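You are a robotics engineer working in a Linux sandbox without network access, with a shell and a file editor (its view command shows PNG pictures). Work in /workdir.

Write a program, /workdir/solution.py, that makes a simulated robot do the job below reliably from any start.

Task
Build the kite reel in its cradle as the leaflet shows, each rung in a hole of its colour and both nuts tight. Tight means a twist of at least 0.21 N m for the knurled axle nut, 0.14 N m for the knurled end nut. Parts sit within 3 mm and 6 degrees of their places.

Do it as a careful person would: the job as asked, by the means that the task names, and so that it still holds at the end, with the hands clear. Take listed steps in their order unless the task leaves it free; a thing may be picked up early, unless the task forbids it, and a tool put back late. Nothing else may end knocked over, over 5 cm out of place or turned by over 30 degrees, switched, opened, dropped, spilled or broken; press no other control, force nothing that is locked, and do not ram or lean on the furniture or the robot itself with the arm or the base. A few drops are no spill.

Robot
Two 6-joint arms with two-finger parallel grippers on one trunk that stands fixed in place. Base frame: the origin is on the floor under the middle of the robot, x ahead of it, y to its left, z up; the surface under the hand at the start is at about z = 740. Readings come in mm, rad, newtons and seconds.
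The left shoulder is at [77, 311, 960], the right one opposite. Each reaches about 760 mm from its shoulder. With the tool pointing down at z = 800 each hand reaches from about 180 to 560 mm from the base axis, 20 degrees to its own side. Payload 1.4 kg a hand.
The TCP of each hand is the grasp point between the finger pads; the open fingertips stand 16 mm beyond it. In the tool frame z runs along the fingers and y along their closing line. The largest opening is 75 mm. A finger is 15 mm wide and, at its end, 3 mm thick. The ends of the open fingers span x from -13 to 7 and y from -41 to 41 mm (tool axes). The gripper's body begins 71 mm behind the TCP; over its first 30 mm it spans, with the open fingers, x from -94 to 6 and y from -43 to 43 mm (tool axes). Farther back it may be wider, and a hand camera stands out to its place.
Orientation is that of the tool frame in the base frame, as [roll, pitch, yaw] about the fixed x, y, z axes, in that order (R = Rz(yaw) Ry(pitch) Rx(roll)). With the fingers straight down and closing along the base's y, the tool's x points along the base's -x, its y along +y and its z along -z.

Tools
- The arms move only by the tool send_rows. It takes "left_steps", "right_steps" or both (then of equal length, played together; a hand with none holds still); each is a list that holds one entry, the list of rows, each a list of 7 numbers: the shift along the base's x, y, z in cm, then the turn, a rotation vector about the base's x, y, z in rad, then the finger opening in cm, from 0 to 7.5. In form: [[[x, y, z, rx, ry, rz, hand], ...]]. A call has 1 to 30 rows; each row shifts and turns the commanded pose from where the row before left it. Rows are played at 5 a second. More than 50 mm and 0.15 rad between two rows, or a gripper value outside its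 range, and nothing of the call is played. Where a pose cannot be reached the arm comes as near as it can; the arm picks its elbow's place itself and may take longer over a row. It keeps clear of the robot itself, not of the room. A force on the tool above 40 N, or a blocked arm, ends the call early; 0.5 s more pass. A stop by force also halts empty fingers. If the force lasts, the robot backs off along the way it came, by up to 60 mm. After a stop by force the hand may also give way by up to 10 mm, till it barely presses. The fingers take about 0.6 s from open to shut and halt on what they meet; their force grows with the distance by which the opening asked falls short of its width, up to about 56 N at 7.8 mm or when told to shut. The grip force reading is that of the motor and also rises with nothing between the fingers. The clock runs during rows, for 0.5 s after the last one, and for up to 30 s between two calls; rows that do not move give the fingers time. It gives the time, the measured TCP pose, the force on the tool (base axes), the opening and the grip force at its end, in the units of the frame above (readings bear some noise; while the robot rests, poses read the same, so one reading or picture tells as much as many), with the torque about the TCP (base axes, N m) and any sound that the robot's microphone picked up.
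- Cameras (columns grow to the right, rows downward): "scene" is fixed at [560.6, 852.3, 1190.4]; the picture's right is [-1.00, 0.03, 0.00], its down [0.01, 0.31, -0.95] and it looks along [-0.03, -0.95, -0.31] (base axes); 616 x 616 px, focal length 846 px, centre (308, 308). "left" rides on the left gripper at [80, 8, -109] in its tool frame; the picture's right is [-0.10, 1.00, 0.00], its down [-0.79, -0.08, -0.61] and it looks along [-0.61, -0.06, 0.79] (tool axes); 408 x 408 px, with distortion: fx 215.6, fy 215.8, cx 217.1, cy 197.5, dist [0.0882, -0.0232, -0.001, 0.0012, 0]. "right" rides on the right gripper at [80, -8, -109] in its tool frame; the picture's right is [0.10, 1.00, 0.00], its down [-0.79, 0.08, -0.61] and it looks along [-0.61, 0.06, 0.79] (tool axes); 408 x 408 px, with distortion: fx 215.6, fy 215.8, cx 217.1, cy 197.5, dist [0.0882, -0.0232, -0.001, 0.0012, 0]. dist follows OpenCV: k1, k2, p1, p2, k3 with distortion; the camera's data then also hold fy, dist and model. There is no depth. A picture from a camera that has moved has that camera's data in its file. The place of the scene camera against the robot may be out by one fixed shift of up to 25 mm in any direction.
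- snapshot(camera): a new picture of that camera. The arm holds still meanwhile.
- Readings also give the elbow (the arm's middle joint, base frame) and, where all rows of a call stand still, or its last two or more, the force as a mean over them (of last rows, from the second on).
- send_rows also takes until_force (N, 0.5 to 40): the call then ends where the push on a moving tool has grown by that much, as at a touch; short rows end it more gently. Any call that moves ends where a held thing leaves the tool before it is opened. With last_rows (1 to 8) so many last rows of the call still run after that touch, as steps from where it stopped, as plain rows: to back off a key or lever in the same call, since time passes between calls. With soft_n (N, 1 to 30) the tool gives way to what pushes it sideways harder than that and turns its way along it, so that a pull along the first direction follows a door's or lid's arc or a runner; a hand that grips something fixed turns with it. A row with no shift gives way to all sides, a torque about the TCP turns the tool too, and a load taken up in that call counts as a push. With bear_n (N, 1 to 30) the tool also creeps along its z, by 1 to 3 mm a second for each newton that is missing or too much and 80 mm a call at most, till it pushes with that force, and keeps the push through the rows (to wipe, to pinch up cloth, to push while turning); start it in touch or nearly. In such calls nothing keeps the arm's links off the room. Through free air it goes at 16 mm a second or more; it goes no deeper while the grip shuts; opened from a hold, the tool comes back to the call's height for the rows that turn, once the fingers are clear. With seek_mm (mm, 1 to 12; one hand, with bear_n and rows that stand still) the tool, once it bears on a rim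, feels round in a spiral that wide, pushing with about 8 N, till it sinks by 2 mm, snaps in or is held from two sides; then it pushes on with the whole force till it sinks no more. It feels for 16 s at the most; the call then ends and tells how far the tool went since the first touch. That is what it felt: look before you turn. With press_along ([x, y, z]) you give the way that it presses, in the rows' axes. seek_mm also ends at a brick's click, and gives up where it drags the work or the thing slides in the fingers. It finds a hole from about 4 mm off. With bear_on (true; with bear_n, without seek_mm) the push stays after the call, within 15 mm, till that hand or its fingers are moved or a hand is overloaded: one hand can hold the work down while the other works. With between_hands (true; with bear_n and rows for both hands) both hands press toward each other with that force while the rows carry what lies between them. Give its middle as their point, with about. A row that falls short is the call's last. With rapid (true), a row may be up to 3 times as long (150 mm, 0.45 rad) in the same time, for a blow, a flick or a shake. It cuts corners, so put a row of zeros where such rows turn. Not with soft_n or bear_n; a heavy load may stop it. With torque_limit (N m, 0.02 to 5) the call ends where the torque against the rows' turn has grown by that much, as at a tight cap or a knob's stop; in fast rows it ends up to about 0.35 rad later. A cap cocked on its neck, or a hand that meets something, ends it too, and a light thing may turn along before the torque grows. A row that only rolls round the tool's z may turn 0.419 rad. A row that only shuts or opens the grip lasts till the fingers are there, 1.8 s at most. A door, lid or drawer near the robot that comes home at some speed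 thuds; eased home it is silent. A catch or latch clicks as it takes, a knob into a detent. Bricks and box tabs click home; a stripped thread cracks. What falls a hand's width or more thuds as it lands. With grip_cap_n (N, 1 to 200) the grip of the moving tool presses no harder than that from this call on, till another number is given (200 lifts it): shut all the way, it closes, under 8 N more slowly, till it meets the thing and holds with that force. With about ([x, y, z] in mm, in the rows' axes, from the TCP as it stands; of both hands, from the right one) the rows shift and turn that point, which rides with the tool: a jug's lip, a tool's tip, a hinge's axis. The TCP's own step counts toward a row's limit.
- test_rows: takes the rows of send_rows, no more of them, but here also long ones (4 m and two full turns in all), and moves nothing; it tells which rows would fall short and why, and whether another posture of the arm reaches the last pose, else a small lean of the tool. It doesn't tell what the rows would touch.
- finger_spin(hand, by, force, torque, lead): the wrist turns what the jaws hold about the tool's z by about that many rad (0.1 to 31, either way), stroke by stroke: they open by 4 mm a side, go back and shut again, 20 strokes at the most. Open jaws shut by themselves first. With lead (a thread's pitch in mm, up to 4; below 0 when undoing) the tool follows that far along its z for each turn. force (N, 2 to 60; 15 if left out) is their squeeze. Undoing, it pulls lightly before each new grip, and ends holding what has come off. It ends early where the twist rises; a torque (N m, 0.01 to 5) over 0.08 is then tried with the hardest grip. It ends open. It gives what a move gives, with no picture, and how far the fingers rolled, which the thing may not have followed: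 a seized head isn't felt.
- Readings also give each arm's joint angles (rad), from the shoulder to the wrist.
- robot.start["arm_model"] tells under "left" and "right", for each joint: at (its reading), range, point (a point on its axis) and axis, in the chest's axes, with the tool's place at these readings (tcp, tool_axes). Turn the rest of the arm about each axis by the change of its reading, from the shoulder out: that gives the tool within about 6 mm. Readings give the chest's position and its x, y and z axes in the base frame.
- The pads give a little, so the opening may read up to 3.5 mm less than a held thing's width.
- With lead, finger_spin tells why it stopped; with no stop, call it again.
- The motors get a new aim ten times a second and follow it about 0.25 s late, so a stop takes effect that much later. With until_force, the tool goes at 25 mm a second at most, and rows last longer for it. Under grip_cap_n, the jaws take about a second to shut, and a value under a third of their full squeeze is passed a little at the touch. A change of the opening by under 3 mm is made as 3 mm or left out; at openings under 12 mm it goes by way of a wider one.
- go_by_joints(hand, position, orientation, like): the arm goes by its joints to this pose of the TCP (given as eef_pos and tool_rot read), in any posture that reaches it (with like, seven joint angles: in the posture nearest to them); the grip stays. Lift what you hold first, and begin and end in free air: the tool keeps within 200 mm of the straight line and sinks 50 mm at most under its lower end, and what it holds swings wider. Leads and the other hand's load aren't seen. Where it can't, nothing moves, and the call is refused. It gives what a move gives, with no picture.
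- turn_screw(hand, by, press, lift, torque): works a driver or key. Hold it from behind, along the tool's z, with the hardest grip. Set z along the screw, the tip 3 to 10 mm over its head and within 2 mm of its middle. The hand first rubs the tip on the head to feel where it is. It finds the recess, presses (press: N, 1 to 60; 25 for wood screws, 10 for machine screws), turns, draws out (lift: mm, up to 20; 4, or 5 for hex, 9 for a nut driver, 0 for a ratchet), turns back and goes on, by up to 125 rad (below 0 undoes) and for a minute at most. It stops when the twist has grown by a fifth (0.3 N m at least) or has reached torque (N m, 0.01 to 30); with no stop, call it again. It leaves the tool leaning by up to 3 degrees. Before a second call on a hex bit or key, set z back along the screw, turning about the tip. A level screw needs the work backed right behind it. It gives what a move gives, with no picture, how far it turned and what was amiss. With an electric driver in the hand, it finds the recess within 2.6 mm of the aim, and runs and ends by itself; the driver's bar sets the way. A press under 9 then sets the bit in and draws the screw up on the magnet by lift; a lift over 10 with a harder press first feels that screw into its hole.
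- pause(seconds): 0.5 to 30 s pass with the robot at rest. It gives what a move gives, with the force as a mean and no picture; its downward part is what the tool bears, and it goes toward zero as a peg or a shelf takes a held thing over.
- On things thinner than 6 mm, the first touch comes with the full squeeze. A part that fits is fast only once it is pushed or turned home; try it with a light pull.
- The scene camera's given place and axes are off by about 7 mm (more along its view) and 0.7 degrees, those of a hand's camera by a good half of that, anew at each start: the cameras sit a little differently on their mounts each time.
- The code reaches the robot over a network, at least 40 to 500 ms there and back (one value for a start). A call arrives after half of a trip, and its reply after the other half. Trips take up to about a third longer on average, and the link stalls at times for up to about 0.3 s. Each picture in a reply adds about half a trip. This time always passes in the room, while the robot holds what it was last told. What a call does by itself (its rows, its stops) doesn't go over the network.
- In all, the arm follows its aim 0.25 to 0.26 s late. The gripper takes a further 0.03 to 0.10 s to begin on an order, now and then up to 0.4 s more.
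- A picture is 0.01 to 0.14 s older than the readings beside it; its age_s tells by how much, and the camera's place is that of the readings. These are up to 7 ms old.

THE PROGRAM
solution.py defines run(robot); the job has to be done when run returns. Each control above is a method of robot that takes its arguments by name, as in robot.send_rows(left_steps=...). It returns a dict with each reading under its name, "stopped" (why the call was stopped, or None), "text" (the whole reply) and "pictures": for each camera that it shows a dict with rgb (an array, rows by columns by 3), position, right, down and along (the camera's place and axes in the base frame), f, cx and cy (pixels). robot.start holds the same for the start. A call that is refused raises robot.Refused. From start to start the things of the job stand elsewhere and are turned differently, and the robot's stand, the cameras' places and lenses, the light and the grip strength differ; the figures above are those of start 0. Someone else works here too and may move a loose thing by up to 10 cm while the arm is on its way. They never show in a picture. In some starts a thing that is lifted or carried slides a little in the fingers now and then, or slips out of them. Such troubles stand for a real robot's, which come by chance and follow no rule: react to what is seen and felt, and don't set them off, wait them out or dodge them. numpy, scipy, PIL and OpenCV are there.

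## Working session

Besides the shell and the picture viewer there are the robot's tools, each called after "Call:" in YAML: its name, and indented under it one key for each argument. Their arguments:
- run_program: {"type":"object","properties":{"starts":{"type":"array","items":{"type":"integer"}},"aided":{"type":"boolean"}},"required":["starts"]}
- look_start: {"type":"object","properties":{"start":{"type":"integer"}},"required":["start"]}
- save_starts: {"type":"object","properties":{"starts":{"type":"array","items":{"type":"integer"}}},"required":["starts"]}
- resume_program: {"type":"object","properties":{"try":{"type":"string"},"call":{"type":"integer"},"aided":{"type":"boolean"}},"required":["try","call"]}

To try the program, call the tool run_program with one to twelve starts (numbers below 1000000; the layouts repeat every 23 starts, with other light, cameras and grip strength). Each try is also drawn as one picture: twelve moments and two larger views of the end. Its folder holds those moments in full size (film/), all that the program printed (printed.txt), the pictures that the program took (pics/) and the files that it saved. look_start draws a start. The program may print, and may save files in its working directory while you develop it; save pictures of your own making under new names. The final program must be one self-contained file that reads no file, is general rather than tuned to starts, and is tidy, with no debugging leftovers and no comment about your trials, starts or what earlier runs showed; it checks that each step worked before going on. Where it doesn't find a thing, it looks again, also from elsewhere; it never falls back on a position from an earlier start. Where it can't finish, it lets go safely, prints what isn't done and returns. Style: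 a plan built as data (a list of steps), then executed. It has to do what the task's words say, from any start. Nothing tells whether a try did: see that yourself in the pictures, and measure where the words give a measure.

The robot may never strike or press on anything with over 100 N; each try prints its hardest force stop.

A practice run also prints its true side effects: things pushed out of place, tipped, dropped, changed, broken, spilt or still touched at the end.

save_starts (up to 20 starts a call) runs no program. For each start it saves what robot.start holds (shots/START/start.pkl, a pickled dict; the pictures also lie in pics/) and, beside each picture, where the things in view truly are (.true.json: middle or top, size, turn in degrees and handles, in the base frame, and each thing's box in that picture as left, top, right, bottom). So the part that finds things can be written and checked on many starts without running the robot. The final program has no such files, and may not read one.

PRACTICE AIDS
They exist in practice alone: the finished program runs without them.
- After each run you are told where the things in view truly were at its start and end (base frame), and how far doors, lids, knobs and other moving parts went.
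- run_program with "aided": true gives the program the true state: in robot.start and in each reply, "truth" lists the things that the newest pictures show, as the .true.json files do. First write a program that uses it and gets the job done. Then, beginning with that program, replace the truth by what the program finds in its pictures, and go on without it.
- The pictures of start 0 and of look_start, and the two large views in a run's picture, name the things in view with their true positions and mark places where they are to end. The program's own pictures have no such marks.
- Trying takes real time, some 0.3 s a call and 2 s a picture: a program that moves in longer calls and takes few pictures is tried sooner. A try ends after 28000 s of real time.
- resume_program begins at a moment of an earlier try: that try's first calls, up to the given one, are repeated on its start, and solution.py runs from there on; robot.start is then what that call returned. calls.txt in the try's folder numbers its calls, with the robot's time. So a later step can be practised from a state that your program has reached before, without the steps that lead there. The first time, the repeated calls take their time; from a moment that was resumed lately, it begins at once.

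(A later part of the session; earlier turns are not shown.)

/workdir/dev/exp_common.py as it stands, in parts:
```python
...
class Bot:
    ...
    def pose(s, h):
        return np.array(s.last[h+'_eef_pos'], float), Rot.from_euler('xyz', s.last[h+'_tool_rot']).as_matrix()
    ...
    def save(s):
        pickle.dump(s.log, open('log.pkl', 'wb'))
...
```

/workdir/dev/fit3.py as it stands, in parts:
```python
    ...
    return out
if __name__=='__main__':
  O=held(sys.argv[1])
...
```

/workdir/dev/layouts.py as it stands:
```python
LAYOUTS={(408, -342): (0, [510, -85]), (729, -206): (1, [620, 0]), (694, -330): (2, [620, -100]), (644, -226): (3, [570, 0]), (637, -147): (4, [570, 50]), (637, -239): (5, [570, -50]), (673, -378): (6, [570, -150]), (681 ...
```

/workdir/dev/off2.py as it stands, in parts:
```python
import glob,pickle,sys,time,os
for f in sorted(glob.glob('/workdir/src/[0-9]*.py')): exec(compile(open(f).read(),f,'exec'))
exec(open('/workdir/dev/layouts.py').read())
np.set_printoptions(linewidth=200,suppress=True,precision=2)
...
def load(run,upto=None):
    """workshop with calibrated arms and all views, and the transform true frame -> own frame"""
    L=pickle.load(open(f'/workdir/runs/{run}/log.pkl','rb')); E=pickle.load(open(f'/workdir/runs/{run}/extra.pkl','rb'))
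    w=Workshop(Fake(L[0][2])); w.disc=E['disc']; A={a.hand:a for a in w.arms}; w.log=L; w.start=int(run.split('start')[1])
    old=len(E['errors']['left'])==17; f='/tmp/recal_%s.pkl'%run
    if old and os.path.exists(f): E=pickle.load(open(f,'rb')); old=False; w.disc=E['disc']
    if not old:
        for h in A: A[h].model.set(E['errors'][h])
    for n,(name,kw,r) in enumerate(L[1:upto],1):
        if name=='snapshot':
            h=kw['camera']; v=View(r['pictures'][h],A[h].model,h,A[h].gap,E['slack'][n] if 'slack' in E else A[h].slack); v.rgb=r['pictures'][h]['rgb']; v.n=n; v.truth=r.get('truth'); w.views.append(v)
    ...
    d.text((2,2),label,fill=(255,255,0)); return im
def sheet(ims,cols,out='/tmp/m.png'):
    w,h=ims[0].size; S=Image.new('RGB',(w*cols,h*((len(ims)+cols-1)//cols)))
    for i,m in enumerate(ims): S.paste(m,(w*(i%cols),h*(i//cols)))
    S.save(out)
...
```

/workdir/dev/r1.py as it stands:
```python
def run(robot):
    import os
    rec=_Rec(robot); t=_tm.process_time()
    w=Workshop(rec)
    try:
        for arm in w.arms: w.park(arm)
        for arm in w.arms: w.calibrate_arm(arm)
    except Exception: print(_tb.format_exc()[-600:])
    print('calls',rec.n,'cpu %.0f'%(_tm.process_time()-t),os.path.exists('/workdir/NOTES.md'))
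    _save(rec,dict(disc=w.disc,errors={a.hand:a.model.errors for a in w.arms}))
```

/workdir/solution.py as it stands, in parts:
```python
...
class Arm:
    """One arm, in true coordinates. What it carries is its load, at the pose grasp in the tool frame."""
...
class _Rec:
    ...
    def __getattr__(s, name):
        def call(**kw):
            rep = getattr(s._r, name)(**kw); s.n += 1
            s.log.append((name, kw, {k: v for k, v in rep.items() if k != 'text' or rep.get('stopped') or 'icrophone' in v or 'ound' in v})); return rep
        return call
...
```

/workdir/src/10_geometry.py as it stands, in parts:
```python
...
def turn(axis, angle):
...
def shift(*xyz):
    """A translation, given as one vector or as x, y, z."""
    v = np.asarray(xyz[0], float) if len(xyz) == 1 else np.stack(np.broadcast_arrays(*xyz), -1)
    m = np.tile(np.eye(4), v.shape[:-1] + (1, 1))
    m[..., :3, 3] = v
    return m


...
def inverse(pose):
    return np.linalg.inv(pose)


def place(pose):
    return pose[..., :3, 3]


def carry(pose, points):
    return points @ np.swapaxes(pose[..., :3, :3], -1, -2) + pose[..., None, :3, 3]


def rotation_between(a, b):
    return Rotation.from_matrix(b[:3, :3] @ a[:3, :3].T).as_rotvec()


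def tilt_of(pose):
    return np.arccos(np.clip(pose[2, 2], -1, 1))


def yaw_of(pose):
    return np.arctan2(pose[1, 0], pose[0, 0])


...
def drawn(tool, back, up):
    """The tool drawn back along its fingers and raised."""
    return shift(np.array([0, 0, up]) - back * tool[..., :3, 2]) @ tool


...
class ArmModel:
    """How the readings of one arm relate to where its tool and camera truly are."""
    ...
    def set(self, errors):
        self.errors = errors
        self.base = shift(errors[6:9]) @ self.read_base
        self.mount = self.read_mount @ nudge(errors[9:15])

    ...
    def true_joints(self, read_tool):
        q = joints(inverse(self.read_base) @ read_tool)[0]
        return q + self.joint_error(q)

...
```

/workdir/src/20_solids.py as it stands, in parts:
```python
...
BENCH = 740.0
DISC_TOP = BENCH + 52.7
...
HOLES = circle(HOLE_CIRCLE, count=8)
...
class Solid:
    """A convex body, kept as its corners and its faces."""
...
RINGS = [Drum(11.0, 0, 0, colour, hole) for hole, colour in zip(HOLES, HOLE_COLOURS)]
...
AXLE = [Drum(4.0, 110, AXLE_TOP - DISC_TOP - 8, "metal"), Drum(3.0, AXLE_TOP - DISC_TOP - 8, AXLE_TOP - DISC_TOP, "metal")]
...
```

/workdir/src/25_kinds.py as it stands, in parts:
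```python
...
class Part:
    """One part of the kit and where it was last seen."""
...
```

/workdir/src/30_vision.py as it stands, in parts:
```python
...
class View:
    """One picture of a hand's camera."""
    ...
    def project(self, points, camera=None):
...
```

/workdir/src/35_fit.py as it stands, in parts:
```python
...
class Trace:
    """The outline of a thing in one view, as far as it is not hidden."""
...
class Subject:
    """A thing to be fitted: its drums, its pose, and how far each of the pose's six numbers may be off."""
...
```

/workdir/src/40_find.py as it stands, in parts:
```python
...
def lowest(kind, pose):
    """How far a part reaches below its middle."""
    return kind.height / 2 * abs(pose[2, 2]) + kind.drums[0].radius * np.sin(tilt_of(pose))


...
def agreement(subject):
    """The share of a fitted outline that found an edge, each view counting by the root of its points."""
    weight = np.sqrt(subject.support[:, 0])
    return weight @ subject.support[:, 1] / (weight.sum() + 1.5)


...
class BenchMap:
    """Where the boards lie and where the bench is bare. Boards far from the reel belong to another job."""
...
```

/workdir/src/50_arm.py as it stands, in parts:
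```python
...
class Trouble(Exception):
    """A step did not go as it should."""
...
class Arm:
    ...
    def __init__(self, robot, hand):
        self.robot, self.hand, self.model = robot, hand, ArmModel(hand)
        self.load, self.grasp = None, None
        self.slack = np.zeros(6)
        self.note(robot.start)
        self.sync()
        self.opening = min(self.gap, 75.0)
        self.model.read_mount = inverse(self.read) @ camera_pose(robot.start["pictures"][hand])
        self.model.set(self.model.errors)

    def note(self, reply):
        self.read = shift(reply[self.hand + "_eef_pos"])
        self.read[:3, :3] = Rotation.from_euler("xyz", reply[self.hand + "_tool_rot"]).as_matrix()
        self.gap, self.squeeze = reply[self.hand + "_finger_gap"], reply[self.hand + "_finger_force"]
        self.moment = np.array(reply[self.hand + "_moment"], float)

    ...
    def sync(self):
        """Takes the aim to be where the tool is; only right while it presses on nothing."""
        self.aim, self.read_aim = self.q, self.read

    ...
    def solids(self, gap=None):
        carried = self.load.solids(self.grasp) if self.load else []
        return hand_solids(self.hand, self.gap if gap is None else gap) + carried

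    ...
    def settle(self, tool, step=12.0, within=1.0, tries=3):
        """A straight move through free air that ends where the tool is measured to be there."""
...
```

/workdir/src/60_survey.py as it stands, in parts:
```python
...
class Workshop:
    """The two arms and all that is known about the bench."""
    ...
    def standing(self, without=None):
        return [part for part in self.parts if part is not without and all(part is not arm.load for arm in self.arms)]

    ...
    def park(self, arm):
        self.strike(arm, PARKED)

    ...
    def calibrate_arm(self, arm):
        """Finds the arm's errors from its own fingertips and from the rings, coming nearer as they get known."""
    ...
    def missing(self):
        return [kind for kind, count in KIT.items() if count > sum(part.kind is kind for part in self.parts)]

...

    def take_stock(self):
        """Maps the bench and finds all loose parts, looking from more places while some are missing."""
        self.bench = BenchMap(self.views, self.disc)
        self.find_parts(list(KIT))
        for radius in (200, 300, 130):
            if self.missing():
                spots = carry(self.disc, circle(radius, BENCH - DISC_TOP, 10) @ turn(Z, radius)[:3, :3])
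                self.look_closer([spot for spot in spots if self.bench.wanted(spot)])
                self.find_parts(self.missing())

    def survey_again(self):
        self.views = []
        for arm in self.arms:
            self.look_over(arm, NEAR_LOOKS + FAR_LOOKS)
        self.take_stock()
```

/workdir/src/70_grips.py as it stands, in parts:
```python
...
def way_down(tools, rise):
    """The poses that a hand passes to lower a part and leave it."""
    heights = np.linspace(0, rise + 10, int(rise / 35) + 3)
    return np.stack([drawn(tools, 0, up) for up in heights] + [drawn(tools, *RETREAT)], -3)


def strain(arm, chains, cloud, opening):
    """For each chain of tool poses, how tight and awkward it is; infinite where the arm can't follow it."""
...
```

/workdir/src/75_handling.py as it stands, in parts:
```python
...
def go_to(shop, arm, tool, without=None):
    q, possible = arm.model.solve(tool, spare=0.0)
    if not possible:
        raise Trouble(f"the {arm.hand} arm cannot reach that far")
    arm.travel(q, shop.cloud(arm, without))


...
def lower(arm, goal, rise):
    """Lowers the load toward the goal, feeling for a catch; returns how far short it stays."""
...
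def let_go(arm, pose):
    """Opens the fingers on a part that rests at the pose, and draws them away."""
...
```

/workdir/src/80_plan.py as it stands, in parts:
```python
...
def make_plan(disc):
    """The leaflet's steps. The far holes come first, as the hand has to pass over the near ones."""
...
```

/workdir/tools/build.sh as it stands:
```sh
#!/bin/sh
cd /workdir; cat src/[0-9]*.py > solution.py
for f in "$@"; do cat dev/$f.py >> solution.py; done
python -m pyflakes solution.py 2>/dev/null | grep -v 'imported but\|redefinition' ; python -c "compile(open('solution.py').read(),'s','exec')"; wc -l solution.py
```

```bash
cd /workdir && cat > src/90_run.py <<'E'


def stand_down(shop):
    """Sets down what is held and parks both arms."""
    for arm in sorted(shop.arms, key=lambda arm: arm.load is not None):
        if arm.load and arm.gap < 0.5 * arm.load.kind.width:
            arm.load = None
        if arm.load:
            set_down(shop, arm)
        shop.park(arm)


def carry_out(shop, step):
    for tries_left in range(4, -1, -1):
        try:
            return step.do(shop)
        except Trouble as trouble:
            if not tries_left:
                raise
            print(f"Trying again to {step}: {trouble}.")
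        stand_down(shop)
        shop.survey_again()


def run(robot):
    shop, to_do = Workshop(robot), ["find the reel and its parts"]
    try:
        for arm in shop.arms:
            shop.park(arm)
        for arm in shop.arms:
            shop.calibrate_arm(arm)
        shop.take_stock()
        to_do = make_plan(shop.disc)
        while to_do:
            carry_out(shop, to_do[0])
            del to_do[0]
        print("The reel is built.")
    except (Trouble, robot.Refused) as trouble:
        print(f"Stopped, as {trouble}. Not done: {'; '.join(map(str, to_do))}.")
        stand_down(shop)
E
cat >> src/75_handling.py <<'E'


def set_down(shop, arm):
    """Puts the load on a bare spot of the bench nearby: a rung on its side, other parts upright."""
    kind, cloud = arm.load.kind, shop.cloud(arm)
    stance = turn(Z, -yaw_of(inverse(arm.grasp)) + np.pi)
    stance = turn(Y, np.pi / 2) @ stance if kind in RUNGS.values() else stance
    grip = stance @ inverse(arm.grasp)
    height = max(lowest(kind, stance), 1.5 - carry(grip, np.vstack([s.corners for s in arm.solids()[:2]]))[:, 2].min())
    spots, room = GRID[::5, ::5].reshape(-1, 3) + [0, 0, height - 8], shop.bench.room[::5, ::5].ravel()
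    for part in shop.standing():
        room = np.minimum(room, norm((spots - place(part.pose))[:, :2], axis=1) - part.kind.radius)
    out = norm((spots - place(arm.model.base))[:, :2], axis=1)
    remote = norm(spots - place(arm.tool), axis=1) + 3 * np.maximum(kind.radius + 35 - room, 0) + 2 * np.maximum(out - 620, 0)
    remote[(room < kind.radius + 12) | (norm((spots - place(shop.disc))[:, :2], axis=1) > 400)] = np.inf
    for spot in spots[np.argsort(remote)[:min(40, np.isfinite(remote).sum())]]:
        tools = shift(spot) @ HEADINGS @ grip
        cost = strain(arm, way_down(tools, 10), cloud, kind.width + 12)
        if cost.min() < 12:
            tool = tools[cost.argmin()]
            go_to(shop, arm, drawn(tool, 0, 20))
            arm.settle(drawn(tool, 0, 10))
            lower(arm, tool, 20)
            part = let_go(arm, tool @ arm.grasp)
            part.pose[2, 3] = BENCH + lowest(kind, part.pose)
            return part
    raise Trouble(f"there is no room to set the {kind.name} down")
E
cat > dev/harness.py <<'E'


# ---- dev harness (not part of the final program) ----
import pickle as _pk, time as _tm, traceback as _tb, os as _os, json as _js, sys as _sys, copy as _cp, functools as _ft
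_EV = []; _CK = {}; _R = [None]
class _Rec:
    def __init__(s, robot, n=0):
        s._r = robot; s.start = robot.start; s.Refused = robot.Refused; s.log = {n: ('start', {}, s.strip(robot.start))}; s.n = n
    def strip(s, rep):
        d = {k: v for k, v in rep.items() if k != 'text' or rep.get('stopped') or 'icrophone' in v or 'ound' in v}
        if 'pictures' in d: d['pictures'] = {c: dict(p, rgb=cv2.imencode('.png', np.asarray(p['rgb']))[1]) for c, p in d['pictures'].items()}
        return d
    def __getattr__(s, name):
        if name.startswith('__'): raise AttributeError(name)
        def call(**kw):
            rep = getattr(s._r, name)(**kw); s.n += 1
            s.log[s.n] = (name, kw, s.strip(rep))
            if 'text' in s.log[s.n][2]: _ev('text', text=rep['text'])
            return rep
        return call
def _ev(what, **kw): _EV.append(dict(kw, what=what, n=_R[0].n))
def _name(drums):
    return 'rings' if drums is RINGS else 'axle' if drums is AXLE else next((k.name for k in KIT if k.drums is drums), '?')
def _wrap(owner, name, after):
    f = owner[name] if isinstance(owner, dict) else getattr(owner, name)
    @_ft.wraps(f)
    def g(*a, **k):
        n0 = _R[0].n if _R[0] else 0
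        try: r = f(*a, **k)
        except Exception as e:
            _ev('raise', fn=name, text=repr(e), n0=n0); raise
        after(r, n0, *a, **k); return r
    if isinstance(owner, dict): owner[name] = g
    else: setattr(owner, name, g)
def _looked(v, n0, arm): v.n = _R[0].n; _ev('view', hand=arm.hand, gap=v.gap, slack=v.slack)
_wrap(Arm, 'look', _looked)
_fit = fit_poses
def fit_poses(views, subjects, slide=6, anchored=True):
    before = [s.pose for s in subjects]; _fit(views, subjects, slide, anchored)
    if anchored: _ev('fit', fn=_sys._getframe(1).f_code.co_name, views=[v.n for v in views], slide=slide, subjects=[
        dict(name=_name(s.drums), before=b, pose=s.pose, spread=s.spread, support=s.support, score=agreement(s), screens=[(x.corners.astype('f4'), x.faces.astype('f4')) for x in s.screens]) for s, b in zip(subjects, before)])
_G = globals()
_wrap(_G, 'lower', lambda r, n0, arm, goal, rise: _ev('lower', left=r, n0=n0, goal=goal, rise=rise, hand=arm.hand))
_wrap(_G, 'take', lambda r, n0, shop, c: _ev('take', n0=n0, hand=c.arm.hand, name=c.part.kind.name, gap=c.arm.gap, grasp=c.arm.grasp, cost=c.cost, pose=c.part.pose, grip=c.grip))
_wrap(_G, 'sits', lambda r, n0, *a: _ev('sits', ok=r))
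_wrap(_G, 'tighten', lambda r, n0, *a: _ev('tighten', ok=r, n0=n0))
_wrap(_G, 'watch', lambda r, n0, *a: _ev('watch', n0=n0))
_wrap(_G, 'put', lambda r, n0, *a: _ev('put', n0=n0))
_wrap(_G, 'set_down', lambda r, n0, *a: _ev('set_down', n0=n0))
_wrap(Workshop, 'take_stock', lambda r, n0, shop: _ev('stock', n0=n0, parts=[(p.kind.name, p.pose, p.fitted) for p in shop.parts], missing=[k.name for k in shop.missing()]))
def _state(shop):
    return dict(disc=shop.disc, bench=vars(shop.bench), parts=[(p.kind.name, p.pose, p.fitted) for p in shop.parts],
                arms={a.hand: dict(errors=a.model.errors, wood=a.model.wood, mount=a.model.read_mount, slack=a.slack, opening=a.opening) for a in shop.arms})
def _restore(robot, st):
    shop = Workshop.__new__(Workshop); shop.arms = []; shop.views = []; shop.disc = st['disc']
    shop.bench = BenchMap.__new__(BenchMap); vars(shop.bench).update(st['bench'])
    shop.parts = [Part({k.name: k for k in KIT}[n], p, fitted=f) for n, p, f in st['parts']]
    for h in ('right', 'left'):
        a = Arm.__new__(Arm); d = st['arms'][h]; a.robot, a.hand, a.model, a.load, a.grasp, a.slack, a.opening = robot, h, ArmModel(h), None, None, d['slack'], d['opening']
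        a.model.read_mount, a.model.wood = d['mount'], d['wood']; a.model.set(d['errors']); a.note(robot.start); a.sync(); shop.arms.append(a)
    return shop
_carry_out = carry_out; _CFG = {}
class _Stop(Exception): pass
def carry_out(shop, step):
    k = [str(s) for s in make_plan(shop.disc)].index(str(step))
    _CK[k] = (_R[0].n, _state(shop)); _ev('step', k=k, name=str(step))
    if k >= _CFG.get('until', 99): raise _Stop()
    if k in _CFG.get('skip', ()): return
    if _CFG.get('once'): 
        try: return step.do(shop)
        except Trouble as e: print('TROUBLE', step, e); raise _Stop()
    return _carry_out(shop, step)
_run = run
def run(robot):
    _CFG.update(_js.load(open('/workdir/dev/cfg.json'))); t = _tm.process_time()
    try:
        if 'resume' in _CFG:
            n, st = _pk.load(open('/workdir/runs/%s/ckpt.pkl' % _CFG['resume'], 'rb'))[_CFG['from']]
            _R[0] = rec = _Rec(robot, n); shop = _restore(rec, st)
            if 'exec' in _CFG: exec(open(_CFG['exec']).read(), dict(_G, shop=shop, robot=rec))
            for step in make_plan(shop.disc)[_CFG['from']:]: carry_out(shop, step)
        else:
            _R[0] = rec = _Rec(robot); _run(rec)
    except _Stop: pass
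    except Exception: print(_tb.format_exc()[-900:])
    print('calls', rec.n, 'cpu %.0f' % (_tm.process_time() - t), 'last step', max(_CK, default=None))
    _pk.dump(rec.log, open('log.pkl', 'wb')); _pk.dump(_EV, open('ev.pkl', 'wb')); _pk.dump(_CK, open('ckpt.pkl', 'wb'))
E
echo '{"once":1}' > dev/cfg.json; tools/build.sh harness
```

```text
1795 solution.py
```

Call:
run_program:
  starts: [35,31]
  aided: true

```text
start 35: the program ran to its end; ended at 984 s after 646 calls; force stops 0; side effects: none; picture: runs/021_start35/film.png
truly, at the start (base frame, mm): red rung middle [467.0, 317.0, 782.0], turned -100.0 degrees; green rung middle [459.0, 276.0, 782.0], turned -100.0 degrees; red rung middle [445.0, 193.0, 782.0], turned -100.0 degrees; green rung middle [500.0, 226.0, 782.0], turned -100.0 degrees; red rung middle [507.0, 268.0, 782.0], turned -100.0 degrees; green rung middle [452.0, 234.0, 782.0], turned -100.0 degrees; red rung middle [492.0, 185.0, 782.0], turned -100.0 degrees; green rung middle [514.0, 309.0, 782.0], turned -100.0 degrees; top cheek middle [681.0, -274.0, 752.0], turned 158.0 degrees; hub tube middle [572.0, 163.0, 765.0], turned 4.0 degrees; steel washer middle [436.0, -127.0, 757.0], turned -68.0 degrees; finger guard middle [661.0, 187.0, 757.0], turned -93.0 degrees; rubber sleeve middle [582.0, 306.0, 775.0], turned -32.0 degrees; nylon washer middle [472.0, -220.0, 757.0], turned -68.0 degrees; knurled axle nut middle [392.0, -12.0, 747.0], turned 11.0 degrees; knurled end nut middle [455.0, 84.0, 749.0], turned -37.0 degrees
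truly, at the end (base frame, mm): red rung middle [570.0, 52.0, 817.0], turned -128.0 degrees; red rung middle [621.0, 0.0, 817.0], turned -174.0 degrees; green rung middle [533.0, -37.0, 817.0], turned -117.0 degrees; red rung middle [517.0, 0.0, 817.0], turned -120.0 degrees; green rung middle [606.0, -37.0, 817.0], turned -102.0 degrees; red rung middle [570.0, -52.0, 817.0], turned -120.0 degrees; green rung middle [533.0, 37.0, 817.0], turned -125.0 degrees; top cheek middle [569.0, 0.0, 853.0], turned 180.0 degrees; hub tube middle [569.0, 0.0, 817.0], turned -59.0 degrees; steel washer middle [569.0, 0.0, 867.0], turned -62.0 degrees; finger guard middle [661.0, 187.0, 757.0], turned -93.0 degrees; rubber sleeve middle [582.0, 306.0, 775.0], turned -32.0 degrees; nylon washer middle [472.0, -220.0, 757.0], turned -68.0 degrees; knurled axle nut middle [569.0, 0.0, 883.0], turned 4.0 degrees; knurled end nut middle [455.0, 84.0, 749.0], turned -37.0 degrees; rung stand middle [480.0, 250.0, 748.0], turned -100.0 degrees
TROUBLE fit the axle nut the axle nut does not sit in its place
calls 646 cpu 56 last step 11

start 31: the program ran to its end; ended at 1314 s after 955 calls; force stops 0; side effects: cr base is still touched; picture: runs/021_start31/film.png
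truly, at the start (base frame, mm): red rung middle [456.0, 358.0, 782.0], turned -98.0 degrees; green rung middle [449.0, 316.0, 782.0], turned -98.0 degrees; red rung middle [437.0, 233.0, 782.0], turned -98.0 degrees; green rung middle [491.0, 267.0, 782.0], turned -98.0 degrees; red rung middle [497.0, 309.0, 782.0], turned -98.0 degrees; green rung middle [443.0, 274.0, 782.0], turned -98.0 degrees; red rung middle [484.0, 226.0, 782.0], turned -98.0 degrees; green rung middle [503.0, 350.0, 782.0], turned -98.0 degrees; top cheek middle [666.0, -171.0, 752.0], turned -100.0 degrees; hub tube middle [748.0, 316.0, 765.0], turned 99.0 degrees; steel washer middle [404.0, -106.0, 757.0], turned -85.0 degrees; finger guard middle [648.0, 209.0, 757.0], turned -93.0 degrees; rubber sleeve middle [731.0, 130.0, 775.0], turned 91.0 degrees; nylon washer middle [413.0, -205.0, 757.0], turned -85.0 degrees; knurled axle nut middle [410.0, 78.0, 747.0], turned 56.0 degrees; knurled end nut middle [502.0, -112.0, 749.0], turned 132.0 degrees
truly, at the end (base frame, mm): red rung middle [573.0, 102.0, 817.0], turned -128.0 degrees; green rung middle [606.0, 12.0, 817.0], turned -118.0 degrees; green rung middle [535.0, 88.0, 817.0], turned -119.0 degrees; red rung middle [519.0, 52.0, 817.0], turned -114.0 degrees; green rung middle [609.0, 86.0, 817.0], turned -144.0 degrees; red rung middle [569.0, -1.0, 817.0], turned -121.0 degrees; green rung middle [533.0, 15.0, 817.0], turned -134.0 degrees; top cheek middle [571.0, 51.0, 853.0], turned -92.0 degrees; hub tube middle [571.0, 51.0, 817.0], turned 96.0 degrees; steel washer middle [571.0, 50.0, 867.0], turned -92.0 degrees; finger guard middle [648.0, 209.0, 757.0], turned -93.0 degrees; rubber sleeve middle [731.0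, 130.0, 775.0], turned 91.0 degrees; nylon washer middle [414.0, -206.0, 757.0], turned -85.0 degrees; knurled axle nut middle [571.0, 51.0, 876.0], turned 7.0 degrees; knurled end nut middle [502.0, -112.0, 749.0], turned 132.0 degrees; crank cheek middle [571.0, 51.0, 863.0], turned -92.0 degrees
TROUBLE tighten the axle nut the left arm was stopped: stopped in row 28 (left hand): the held thing left the tool; the commanded pose is now the measured one
calls 955 cpu 73 last step 12
```

```bash
cd /workdir && cat > dev/ev.py <<'E'
import glob,pickle,sys,time,os,json
for f in sorted(glob.glob('/workdir/src/[0-9]*.py')): exec(compile(open(f).read(),f,'exec'))
np.set_printoptions(linewidth=220,suppress=True,precision=1)
from PIL import Image, ImageDraw
exec(open('/workdir/dev/layouts.py').read())
KN={k.name:k for k in KIT}
TN={'knurled axle nut':'axle nut','knurled end nut':'end nut'}
class Fake:
    def __init__(s,start): s.start=start
class Run:
    def __init__(s,name):
        d=glob.glob(f'/workdir/runs/{name}*')[0]; s.name=os.path.basename(d); s.start=int(s.name.split('start')[1].split('_')[0])
        s.log=pickle.load(open(d+'/log.pkl','rb')); s.ev=pickle.load(open(d+'/ev.pkl','rb')); s.ck=pickle.load(open(d+'/ckpt.pkl','rb'))
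        s.st=s.ck[min(s.ck)][1]; s.disc=s.st['disc']; s.model={}
        for h,a in s.st['arms'].items():
            m=s.model[h]=ArmModel(h); m.read_mount,m.wood=a['mount'],a['wood']; m.set(a['errors'])
        s.vinfo={e['n']:e for e in s.ev if e['what']=='view'}
        lay=s.start%23; xy=[v[1] for v in LAYOUTS.values() if v[0]==lay][0]
        t=shift(xy[0],xy[1],DISC_TOP)@turn(Z,rad(-45) if lay==0 else 0); t=t@turn(Z,np.round(rotation_between(t,s.disc)[2]/(np.pi/2))*np.pi/2)
        s.G=s.disc@inverse(t)
    def view(s,n):
        i=s.vinfo[n]; p=dict(s.log[n][2]['pictures'][i['hand']]); p['rgb']=cv2.imdecode(p['rgb'],1)
        v=View(p,s.model[i['hand']],i['hand'],i['gap'],i['slack']); v.rgb=p['rgb']; v.n=n; v.truth=s.log[n][2].get('truth') or []; return v
    def truth(s,ns,name,near):
        T=[t for n in ns for t in s.log[n][2].get('truth') or [] if TN.get(t['name'],t['name'])==name]
        if not T: return None
        t=min(T,key=lambda t:norm(carry(s.G,np.array([t['centre']],float))[0]-near)); return dict(t,at=carry(s.G,np.array([t['centre']],float))[0])
    def subjects(s,e,after=False):
        return [Subject({'rings':RINGS,'axle':AXLE}.get(u['name']) or KN[u['name']].drums,u['pose' if after else 'before'],u['spread'],[Solid(c,f.astype(float)) for c,f in u['screens']]) for u in e['subjects']]
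    def tool(s,n,h):
        while h+'_eef_pos' not in s.log[n][2]: n-=1
        r=s.log[n][2]; T=shift(r[h+'_eef_pos']); T[:3,:3]=Rotation.from_euler('xyz',r[h+'_tool_rot']).as_matrix(); m=s.model[h]; return m.tool(m.true_joints(T))
    def crops(s,e,half=60,size=300,subjects=None):
        S=subjects or s.subjects(e,True); ims=[]
        for n in e['views']:
            v=s.view(n); marks=[(v.project(carry(u.pose,Trace(v,u.drums,u.pose,[*u.screens,*(b for o in S if o is not u for b in o.solids)]).points)),c) for u,c in zip(S,[(255,0,255),(0,255,255)])]
            ims.append(crop(v,v.project(place(S[0].pose)-[0,0,10]),half,marks,size,'%s %d'%(s.name[9:],n)))
        return ims
def crop(v,centre,half,marks=(),size=300,label='',gamma=0.75):
    c=np.round(centre).astype(int); k=size/(2*half)
    im=Image.fromarray(v.rgb).crop((c[0]-half,c[1]-half,c[0]+half,c[1]+half)).resize((size,size),Image.BICUBIC).point(lambda x:int(255*(x/255)**gamma)); d=ImageDraw.Draw(im)
    for P,col in marks:
        for p in (np.reshape(P,(-1,2))+0.5-c+half)*k: d.rectangle([p[0]-.5,p[1]-.5,p[0]+.5,p[1]+.5],fill=col)
    d.text((2,2),label,fill=(255,255,0)); return im
def sheet(ims,cols,out='/tmp/m.png'):
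    w,h=ims[0].size; S=Image.new('RGB',(w*cols,h*((len(ims)+cols-1)//cols)))
    for i,m in enumerate(ims): S.paste(m,(w*(i%cols),h*(i//cols)))
    S.save(out)
def f1(v): return '('+','.join('%.1f'%x for x in v)+')'
def show(r,k0=0,k1=99,detail=True):
    k=-1; line=''
    for e in r.ev:
        w=e['what']
        if w=='step':
            k=e['k']
            if line: print(line)
            line='%d@%d %s:'%(k,e['n'],e['name'].replace('fit the ','')) if k0<=k<=k1 else ''
        if not k0<=k<=k1: continue
        if w=='fit':
            u=e['subjects'][0]; t=r.truth(e['views'],u['name'],place(u['pose']))
            if e['fn']=='line_up':
                m=e['subjects'][1]; loc=place(inverse(m['pose'])@u['pose']@shift(0,0,-KN[u['name']].height/2))[:2]
                tgt=HOLES[norm(HOLES[:,:2]-loc,axis=1).argmin(),:2] if m['name']=='rings' else 0
                line+=' L%.2f/%.2f m%.1f t%.0f'%(u['score'],m['score'],norm(loc-tgt),np.degrees(tilt_of(u['pose'])))+('/%d'%t['tilt'] if t else '')+(' e'+f1(place(u['pose'])-t['at']) if t and detail else '')
            else: line+=' %s%.2f'%(e['fn'][0].upper(),u['score'])+(f1(place(u['pose'])-t['at']) if t and detail else '')+(' dz%.1f t%.0f'%(u['pose'][2,3]-u['before'][2,3],np.degrees(tilt_of(u['pose']))) if e['fn']=='sits' else '')
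        elif w=='take': line+=' |%s gap%.1f|'%(e['hand'][0],e['gap'])
        elif w=='lower': line+=' LOW%.1f'%e['left']
        elif w=='raise': line+=' !!%s@%d:%s'%(e['fn'],e['n'],e['text'][:70])
        elif w=='text': line+=' TEXT@%d[%s]'%(e['n'],' '.join(l for l in e['text'].split('\n') if 'ound' in l or 'icrophone' in l or 'stopped' in l)[:110])
        elif w=='stock': line+=' STOCK@%d%s'%(e['n'],e['missing'])
        elif w in('set_down','drag'): line+=' %s@%d'%(w.upper(),e['n'])
    if line: print(line)
if __name__=='__main__':
    a=sys.argv; show(Run(a[1]),int(a[2]) if len(a)>2 else 0,int(a[3]) if len(a)>3 else 99,len(a)<=4)
E
python dev/ev.py 021_start35; python dev/ev.py 021_start31
```

```text
0@62 hub tube: R0.64(-1.6,-0.9,-0.7) R0.59(-1.9,-1.7,-1.1) |l gap21.2| L0.66/0.33 m3.6 t1/0 e(0.6,2.3,-0.5) L0.63/0.35 m2.2 t1/0 e(1.2,2.5,0.8) L0.63/0.38 m1.3 t1/0 e(0.9,1.9,-0.2) L0.72/0.32 m0.9 t1/0 e(0.2,1.3,-0.3) LOW84.6 LOW-1.9 S0.70(-0.3,-0.9,-1.3) dz-2.8 t0
1@120 red rung in hole 4: R0.52(-2.6,-0.9,-0.6) R0.59(-2.8,0.3,-1.9) R0.54(-2.9,0.8,-1.6) |l gap13.0| L0.61/0.59 m4.9 t0/1 e(2.5,1.2,-1.1) L0.56/0.55 m1.5 t0/1 e(2.9,0.3,-0.2) L0.59/0.61 m0.7 t0/1 e(4.3,0.7,-0.5) LOW-0.2 S0.62(1.1,-0.1,0.1) dz0.6 t1
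2@158 green rung in hole 3: R0.57(-1.8,4.3,2.9) R0.60(-2.3,2.0,3.4) R0.59(-1.9,1.3,3.5) |r gap13.0| L0.64/0.16 m0.6 t1/1 e(-0.9,-1.0,-1.7) L0.63/0.51 m2.4 t1/1 e(-0.9,0.4,-1.8) L0.62/0.00 m1.2 t1/1 e(-0.2,-0.9,-2.3) L0.65/0.00 m0.8 t2/2 e(-1.4,-0.8,-2.1) LOW5.2 L0.65/0.53 m2.0 t2/1 e(-0.8,0.5,-0.7) L0.65/0.00 m0.6 t1/1 e(-1.0,-0.3,-2.1) LOW4.6 L0.65/0.37 m1.3 t2/2 e(-1.0,-1.0,-1.3) L0.68/0.00 m1.0 t1/1 e(-0.4,-1.4,-1.9) L0.66/0.00 m2.3 t2/1 e(-0.4,-2.1,-1.7) L0.66/0.00 m0.1 t0/1 e(-0.9,-1.0,-1.5) L0.69/0.00 m1.1 t1/0 e(-0.8,-0.6,-2.2) LOW-1.0 S0.77(-1.5,-1.6,-0.8) dz0.3 t1
3@241 green rung in hole 5: R0.63(-2.1,0.4,-0.6) R0.61(-2.0,-0.3,-1.8) |l gap12.8| L0.66/0.80 m3.3 t1/0 e(-0.6,0.2,-0.8) L0.64/0.80 m0.5 t0/0 e(-0.8,-0.4,-1.4) LOW3.6 L0.65/0.81 m2.0 t3/3 e(0.3,-0.7,-0.8) L0.65/0.80 m0.4 t1/1 e(-0.2,0.0,-0.7) LOW5.2 L0.63/0.77 m2.1 t2/2 e(0.3,-0.4,-1.6) L0.65/0.76 m1.4 t1/1 e(-0.5,-0.3,-1.2) LOW5.7 L0.68/0.77 m0.9 t2/2 e(0.2,0.1,-1.1) L0.65/0.60 m1.5 t1/2 e(0.2,1.5,-0.7) LOW0.1 S0.72(0.0,1.0,-0.4) dz0.8 t1
4@317 red rung in hole 2: R0.64(-0.5,2.0,2.1) R0.69(-2.0,0.9,1.7) R0.69(-2.4,1.9,2.9) |r gap13.0| L0.52/0.27 m0.3 t2/1 e(-1.0,-0.3,-1.7) LOW3.8 L0.57/0.42 m1.6 t1/3 e(-0.6,0.3,-1.7) L0.53/0.00 m0.4 t2/3 e(-1.6,-0.1,-1.3) LOW-0.0 S0.66(-0.1,0.2,-0.5) dz0.6 t1
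5@362 red rung in hole 6: R0.67(-1.4,1.0,-1.0) R0.67(-2.1,0.6,-1.8) |l gap12.8| L0.54/0.82 m1.1 t0/0 e(-0.9,-0.1,-0.6) L0.58/0.82 m0.8 t0/0 e(-0.3,0.9,-0.8) L0.53/0.83 m0.1 t1/0 e(-0.6,0.6,-0.8) LOW-0.0 S0.55(-0.5,0.5,-0.0) dz0.9 t1
6@396 green rung in hole 1: R0.65(0.7,0.4,2.8) R0.67(-1.7,0.4,2.7) |r gap13.0| L0.58/0.79 m2.9 t2/1 e(-1.3,1.8,-0.5) L0.59/0.78 m1.4 t2/1 e(-1.6,0.9,-1.2) L0.58/0.67 m1.4 t0/0 e(-0.8,-0.6,-1.1) L0.58/0.00 m1.0 t1/0 e(-1.5,-0.2,-1.4) L0.57/0.00 m1.5 t1/0 e(-1.0,0.5,-1.2) L0.57/0.00 m0.6 t1/0 e(-0.6,0.1,-1.1) LOW-0.5 S0.70(0.4,-1.1,0.2) dz1.5 t1
7@443 green rung in hole 7: R0.64(-2.8,2.0,-1.2) R0.62(-2.8,1.8,-2.0) |l gap12.8| L0.61/0.80 m2.6 t1/0 e(-0.5,0.0,-0.8) L0.64/0.79 m0.5 t1/0 e(-0.5,0.8,-0.8) LOW-0.1 S0.63(-0.2,0.1,0.1) dz1.0 t1
8@473 red rung in hole 0: R0.60(-2.2,0.3,-1.3) R0.63(-2.3,0.9,-1.8) |l gap12.8| L0.63/0.80 m0.3 t1/0 e(-1.0,0.6,-0.6) LOW-0.2 S0.47(-1.6,0.3,0.1) dz0.6 t1
9@497 top cheek: R0.72(-1.7,-2.4,-3.7) R0.56(-1.9,-3.1,-4.0) |r gap30.4| L0.60/0.51 m2.1 t0/0 e(0.2,-2.5,-0.7) L0.59/0.41 m2.1 t0/0 e(0.8,-2.0,-0.7) L0.61/0.44 m0.6 t0/0 e(0.3,-1.0,-0.7) LOW-2.2 S0.59(-0.4,-1.3,0.4) dz-1.4 t0
10@546 steel washer: R0.32(-1.3,1.2,-0.2) R0.49(-2.8,1.2,-0.9) |r gap26.7| L0.66/0.40 m4.4 t1/1 e(2.8,-0.8,-0.4) L0.64/0.43 m0.4 t3/2 e(3.2,-0.9,-0.6) LOW-1.2 S0.39(1.6,0.4,0.3) dz0.9 t0
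11@588 axle nut: R0.46(0.3,4.9,1.0) R0.50(-0.8,2.6,-0.4) R0.51(-0.7,2.6,0.1) |r gap28.4| L0.43/0.36 m4.6 t2/0 e(6.7,-3.1,-1.1) L0.41/0.40 m2.6 t1/1 e(7.2,-4.6,-1.2) L0.48/0.41 m2.2 t5/1 e(6.2,-2.2,-1.4) L0.48/0.32 m3.6 t1/5 e(7.1,-3.7,-1.8) L0.48/0.31 m3.1 t1/5 e(6.5,-2.7,-1.4) L0.53/0.29 m0.9 t2/5 e(6.3,-1.8,-1.8) LOW2.0 S0.36(1.7,1.6,1.3) dz4.6 t0
0@67 hub tube: R0.63(-2.6,1.8,-2.6) R0.60(-3.2,1.3,-2.7) |l gap20.8| L0.67/0.45 m4.1 t1/0 e(-0.3,0.7,-1.1) L0.66/0.42 m2.0 t1/0 e(0.2,1.0,-0.5) L0.64/0.41 m0.6 t0/0 e(0.1,1.5,-0.2) LOW85.4 LOW-1.1 S0.63(-0.2,-1.8,-0.4) dz-1.0 t0
1@120 red rung in hole 6: R0.57(-1.7,1.3,2.4) R0.60(-2.2,0.4,1.8) |r gap13.1| L0.68/0.14 m3.7 t1/1 e(1.5,-1.6,-1.8) L0.63/0.55 m2.2 t1/1 e(1.1,-0.3,-1.1) L0.64/0.38 m1.0 t1/1 e(1.2,0.4,-1.0) L0.64/0.00 m1.5 t1/1 e(0.5,0.3,-1.3) L0.63/0.00 m2.4 t0/0 e(0.4,-0.1,-0.2) L0.59/0.00 m2.3 t1/1 e(0.4,-0.3,-1.0) LOW7.5 L0.59/0.10 m1.9 t2/1 e(0.1,-0.5,-1.6) L0.64/0.00 m0.5 t1/1 e(0.7,-0.9,-1.4) LOW-0.9 S0.65(0.4,-0.1,0.1) dz1.3 t0
2@180 green rung in hole 7: R0.57(-1.6,1.5,0.0) R0.58(-1.6,1.0,-0.8) |l gap12.8| L0.57/0.74 m1.7 t1/1 e(-0.2,-0.0,-1.0) L0.63/0.76 m0.7 t1/1 e(0.4,0.6,-0.7) LOW4.5 L0.63/0.75 m1.2 t1/1 e(-0.3,-0.4,-1.1) L0.63/0.71 m0.8 t1/1 e(-0.4,0.8,-1.8) L0.63/0.00 m0.7 t1/1 e(-0.7,0.4,-0.1) LOW5.9 L0.63/0.43 m1.2 t2/2 e(-0.9,-0.5,-1.7) L0.60/0.00 m0.4 t1/1 e(-1.1,0.0,-1.7) LOW4.5 L0.59/0.39 m1.2 t3/3 e(-0.4,0.0,-1.6) L0.59/0.00 m1.7 t2/1 e(-0.3,-0.2,-1.8) L0.60/0.00 m0.2 t1/0 e(-0.6,0.2,-1.1) L0.57/0.00 m2.1 t0/0 e(-1.5,-0.1,-1.4) L0.54/0.00 m1.1 t0/1 e(0.3,0.4,-1.7) L0.58/0.00 m1.5 t1/1 e(0.1,0.8,-1.0) LOW4.7 L0.59/0.68 m2.2 t1/1 e(-0.7,-0.2,-1.1) L0.63/0.69 m1.7 t1/1 e(-0.8,0.6,-1.1) L0.62/0.70 m1.4 t1/1 e(-0.5,0.1,-1.2) LOW-1.0 S0.61(-1.6,1.3,0.1) dz1.1 t0
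3@294 green rung in hole 5: R0.59(-1.1,1.7,2.8) R0.62(-2.8,0.3,1.9) R0.61(-3.0,0.1,3.0) |r gap12.8| L0.64/0.26 m2.3 t2/1 e(0.1,-0.3,-2.0) L0.61/0.65 m0.6 t2/1 e(0.4,0.0,-1.8) LOW-0.7 S0.69(0.5,-0.3,-0.6) dz1.0 t1
4@330 red rung in hole 0: R0.65(-0.9,-0.5,-0.5) R0.65(-1.6,-0.2,-0.9) |l gap12.8| L0.61/0.44 m1.1 t1/0 e(-0.8,-0.4,-1.0) L0.60/0.71 m1.9 t0/0 e(0.2,-0.1,-1.3) L0.61/0.00 m2.8 t1/0 e(-1.4,-0.2,-1.0) L0.59/0.00 m0.4 t1/0 e(-0.9,-0.4,-1.2) LOW5.3 L0.62/0.74 m2.3 t5/5 e(-0.2,-0.2,-0.7) L0.60/0.69 m1.6 t1/1 e(-0.6,-0.1,-1.5) L0.62/0.00 m2.0 t2/1 e(-0.2,0.7,-1.5) L0.58/0.00 m0.7 t2/1 e(-0.2,-0.2,-0.3) LOW0.1 S0.63(-1.1,0.6,-0.1) dz1.2 t1
5@392 red rung in hole 4: R0.61(-0.3,1.7,1.6) R0.71(-1.2,0.2,1.4) |r gap12.8| L0.58/0.81 m0.5 t1/1 e(-1.5,0.2,-0.6) LOW5.0 L0.59/0.80 m3.7 t3/5 e(-0.8,-1.1,-0.3) L0.59/0.66 m1.3 t0/3 e(-0.9,0.1,-1.2) L0.60/0.00 m2.0 t2/3 e(-1.8,-0.3,-1.2) L0.62/0.00 m1.0 t0/2 e(-0.9,-0.6,-0.8) L0.58/0.00 m1.3 t1/2 e(-1.9,0.1,-1.3) L0.61/0.00 m1.4 t0/2 e(-0.8,-0.2,-1.6) LOW-0.1 S0.65(-1.6,0.2,0.2) dz1.5 t0
6@450 green rung in hole 1: R0.61(1.1,0.6,1.7) R0.63(-1.5,0.4,2.3) R0.64(-2.3,0.7,2.9) |r gap12.8| L0.63/0.65 m2.6 t1/1 e(-0.9,1.3,0.1) L0.65/0.69 m0.6 t1/1 e(-1.3,0.8,-0.2) LOW4.4 L0.61/0.65 m2.7 t2/3 e(-0.3,-0.1,0.3) L0.62/0.67 m0.4 t1/2 e(-0.6,-0.1,-0.0) LOW-0.5 S0.62(-2.2,-0.7,-0.1) dz0.1 t1
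7@499 green rung in hole 3: R0.59(-0.4,2.4,-1.3) R0.58(-0.3,0.4,-1.8) R0.59(0.5,0.2,-1.7) |l gap12.8| L0.58/0.82 m3.0 t1/0 e(0.3,1.2,-0.0) L0.62/0.83 m0.9 t0/0 e(-0.5,0.4,-0.7) L0.60/0.82 m1.2 t0/0 e(-0.6,-0.7,0.5) L0.60/0.81 m0.7 t0/0 e(0.3,0.5,-1.2) LOW0.1 S0.57(-2.2,0.2,0.3) dz1.0 t1
8@539 red rung in hole 2: R0.60(-1.2,0.3,-0.9) R0.63(-1.4,0.8,-1.3) |l gap12.8| L0.59/0.79 m1.4 t1/1 e(-0.0,-0.5,-1.0) L0.64/0.81 m0.7 t1/1 e(0.5,-0.2,-0.1) L0.64/0.81 m0.6 t1/1 e(-0.6,-0.4,-0.3) LOW4.8 L0.62/0.80 m0.8 t2/3 e(-0.2,-0.6,-0.3) L0.63/0.79 m0.3 t1/2 e(-0.1,-0.3,-0.4) LOW-0.5 S0.51(-1.3,-0.9,-1.0) dz-0.5 t0
9@588 top cheek: R0.69(-0.8,-0.4,-3.1) R0.48(-1.9,-1.9,-3.5) |r gap30.1| L0.50/0.38 m1.3 t0/0 e(-0.7,-1.7,0.6) L0.50/0.41 m2.9 t0/0 e(-0.6,-2.7,1.0) L0.50/0.40 m0.3 t1/1 e(-0.7,-2.3,0.7) LOW131.4 L0.50/0.43 m0.8 t1/1 e(-0.6,-1.8,0.1) L0.49/0.38 m0.4 t1/1 e(-0.3,-2.9,-0.2) LOW14.8 LOW3.1 LOW2.9 LOW3.5 LOW7.8 LOW10.0 LOW10.2 L0.46/0.40 m0.3 t3/3 e(-0.1,-2.9,-0.1) L0.47/0.40 m1.8 t1/1 e(-0.0,-2.8,0.3) L0.46/0.44 m5.7 t1/1 e(0.8,-0.9,0.2) L0.46/0.46 m0.8 t1/1 e(0.7,-1.5,-0.1) LOW127.8 L0.47/0.45 m9.4 t2/1 e(-0.9,-2.0,0.2) L0.47/0.50 m2.0 t1/1 e(-0.1,-2.1,-0.1) L0.46/0.53 m1.0 t1/1 e(0.4,-2.5,-0.1) LOW-1.7 S0.58(-0.1,-0.6,0.7) dz-1.3 t0
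10@730 steel washer: R0.49(-0.5,0.5,0.7) R0.62(-0.7,-0.9,-0.2) R0.61(-0.2,-1.2,0.0) |r gap26.2| L0.60/0.49 m2.9 t1/3 e(-2.5,1.2,-0.5) L0.59/0.51 m2.4 t3/3 e(-2.5,1.3,0.2) L0.55/0.47 m0.9 t1/3 e(-0.5,1.2,0.2) LOW107.3 L0.60/0.55 m1.3 t3/3 e(-1.2,1.5,-0.2) L0.62/0.57 m1.6 t1/2 e(-0.1,0.7,-0.3) L0.62/0.53 m2.3 t1/2 e(2.8,0.9,-0.7) L0.65/0.45 m1.5 t1/2 e(4.2,1.6,-0.6) L0.62/0.49 m0.9 t1/2 e(5.9,2.1,-1.8) LOW10.4 LOW0.3 S0.40(5.7,2.5,0.0) dz1.2 t1
11@804 axle nut: R0.40(1.5,5.1,1.5) R0.49(1.5,6.2,0.6) |r gap29.1| L0.50/0.44 m4.4 t1/1 e(3.6,-0.3,0.7) L0.54/0.34 m1.1 t3/1 e(3.2,0.5,0.4) L0.42/0.44 m1.0 t3/2 e(2.7,0.5,0.9) L0.53/0.48 m2.5 t2/4 e(3.1,0.3,0.6) L0.45/0.47 m3.5 t2/3 e(3.8,-1.4,0.9) L0.48/0.46 m1.3 t1/2 e(3.8,-3.0,1.3) LOW95.8 L0.45/0.37 m0.9 t1/2 e(4.7,-2.9,0.8) L0.51/0.37 m1.0 t4/2 e(6.0,-2.7,0.5) L0.45/0.41 m0.2 t3/5 e(4.9,-2.7,0.5) L0.52/0.47 m1.4 t3/7 e(4.4,-3.8,0.1) L0.49/0.42 m0.3 t0/5 e(5.4,-3.0,-0.6) LOW-0.4 S0.45(1.2,0.3,-1.9) dz-1.3 t5
12@883 tighten the axle nut: TEXT@955[stopped in row 28 (left hand): the held thing left the tool; the commanded pose is now the measured one] !!tighten@955:Trouble('the left arm was stopped: stopped in row 28 (left hand): the 
```

```bash
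cd /workdir && ls -l --time-style=full-iso runs/021_start35 runs/021_start31 solution.py | cut -c25-; ls runs/021_start31/pics | wc -l; ls -l --time-style=full-iso runs/021_start31/pics | sed -n '2p;50p;100p;200p;$p' | cut -c25-; python - <<'E'
import pickle,collections
L=pickle.load(open('/workdir/runs/021_start31/log.pkl','rb'))
print(collections.Counter(v[0] for v in L.values()))
E
```

```text
 86334 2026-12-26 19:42:59.179872602 +0000 solution.py



    20670 1970-01-01 00:00:00.000000000 +0000 calls.txt
   432285 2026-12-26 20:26:04.456099231 +0000 ckpt.pkl
  4385806 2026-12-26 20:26:04.435446623 +0000 ev.pkl
     4096 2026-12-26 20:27:58.103441519 +0000 film
  1112524 1970-01-01 00:00:00.000000000 +0000 film.png
 65030789 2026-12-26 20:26:04.335446628 +0000 log.pkl
    20480 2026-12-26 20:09:58.052030167 +0000 pics
      189 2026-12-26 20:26:04.187446634 +0000 printed.txt
    86334 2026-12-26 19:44:13.909768309 +0000 solution.py



    13879 1970-01-01 00:00:00.000000000 +0000 calls.txt
   431684 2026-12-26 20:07:06.560335405 +0000 ckpt.pkl
  2901247 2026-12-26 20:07:06.543497725 +0000 ev.pkl
     4096 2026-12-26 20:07:38.595496285 +0000 film
  1177514 1970-01-01 00:00:00.000000000 +0000 film.png
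 46118335 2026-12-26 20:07:06.467497728 +0000 log.pkl
    12288 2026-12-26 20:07:00.327538165 +0000 pics
       94 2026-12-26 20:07:06.367497733 +0000 printed.txt
    86334 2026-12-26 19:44:12.120740049 +0000 solution.py
496
    274 1970-01-01 00:00:00.000000000 +0000 000_left.json
    273 1970-01-01 00:00:00.000000000 +0000 062_left.json
    274 1970-01-01 00:00:00.000000000 +0000 172_right.json
    272 1970-01-01 00:00:00.000000000 +0000 349_left.json
 253620 1970-01-01 00:00:00.000000000 +0000 934_right.png
Counter({'send_rows': 710, 'snapshot': 245, 'start': 1})
```

```bash
cd /workdir && cat > /tmp/v.py <<'E'
__name__='x'; exec(open('/workdir/dev/ev.py').read())
r=Run('021_start31'); ims=[]
F=[e for e in r.ev if e['what']=='fit' and e['fn']=='line_up']
def first(name,i=0): return [e for e in F if e['subjects'][0]['name']==name][i]
for e in [first('hub tube',2),first('red rung',3),first('top cheek',2),first('steel washer',2),first('steel washer',7),first('axle nut',5)]:
    ims+=r.crops(e,half=110 if 'cheek' in e['subjects'][0]['name'] else 55,size=390)
sheet(ims,4)
E
python /tmp/v.py
```

```text
(no output)
```

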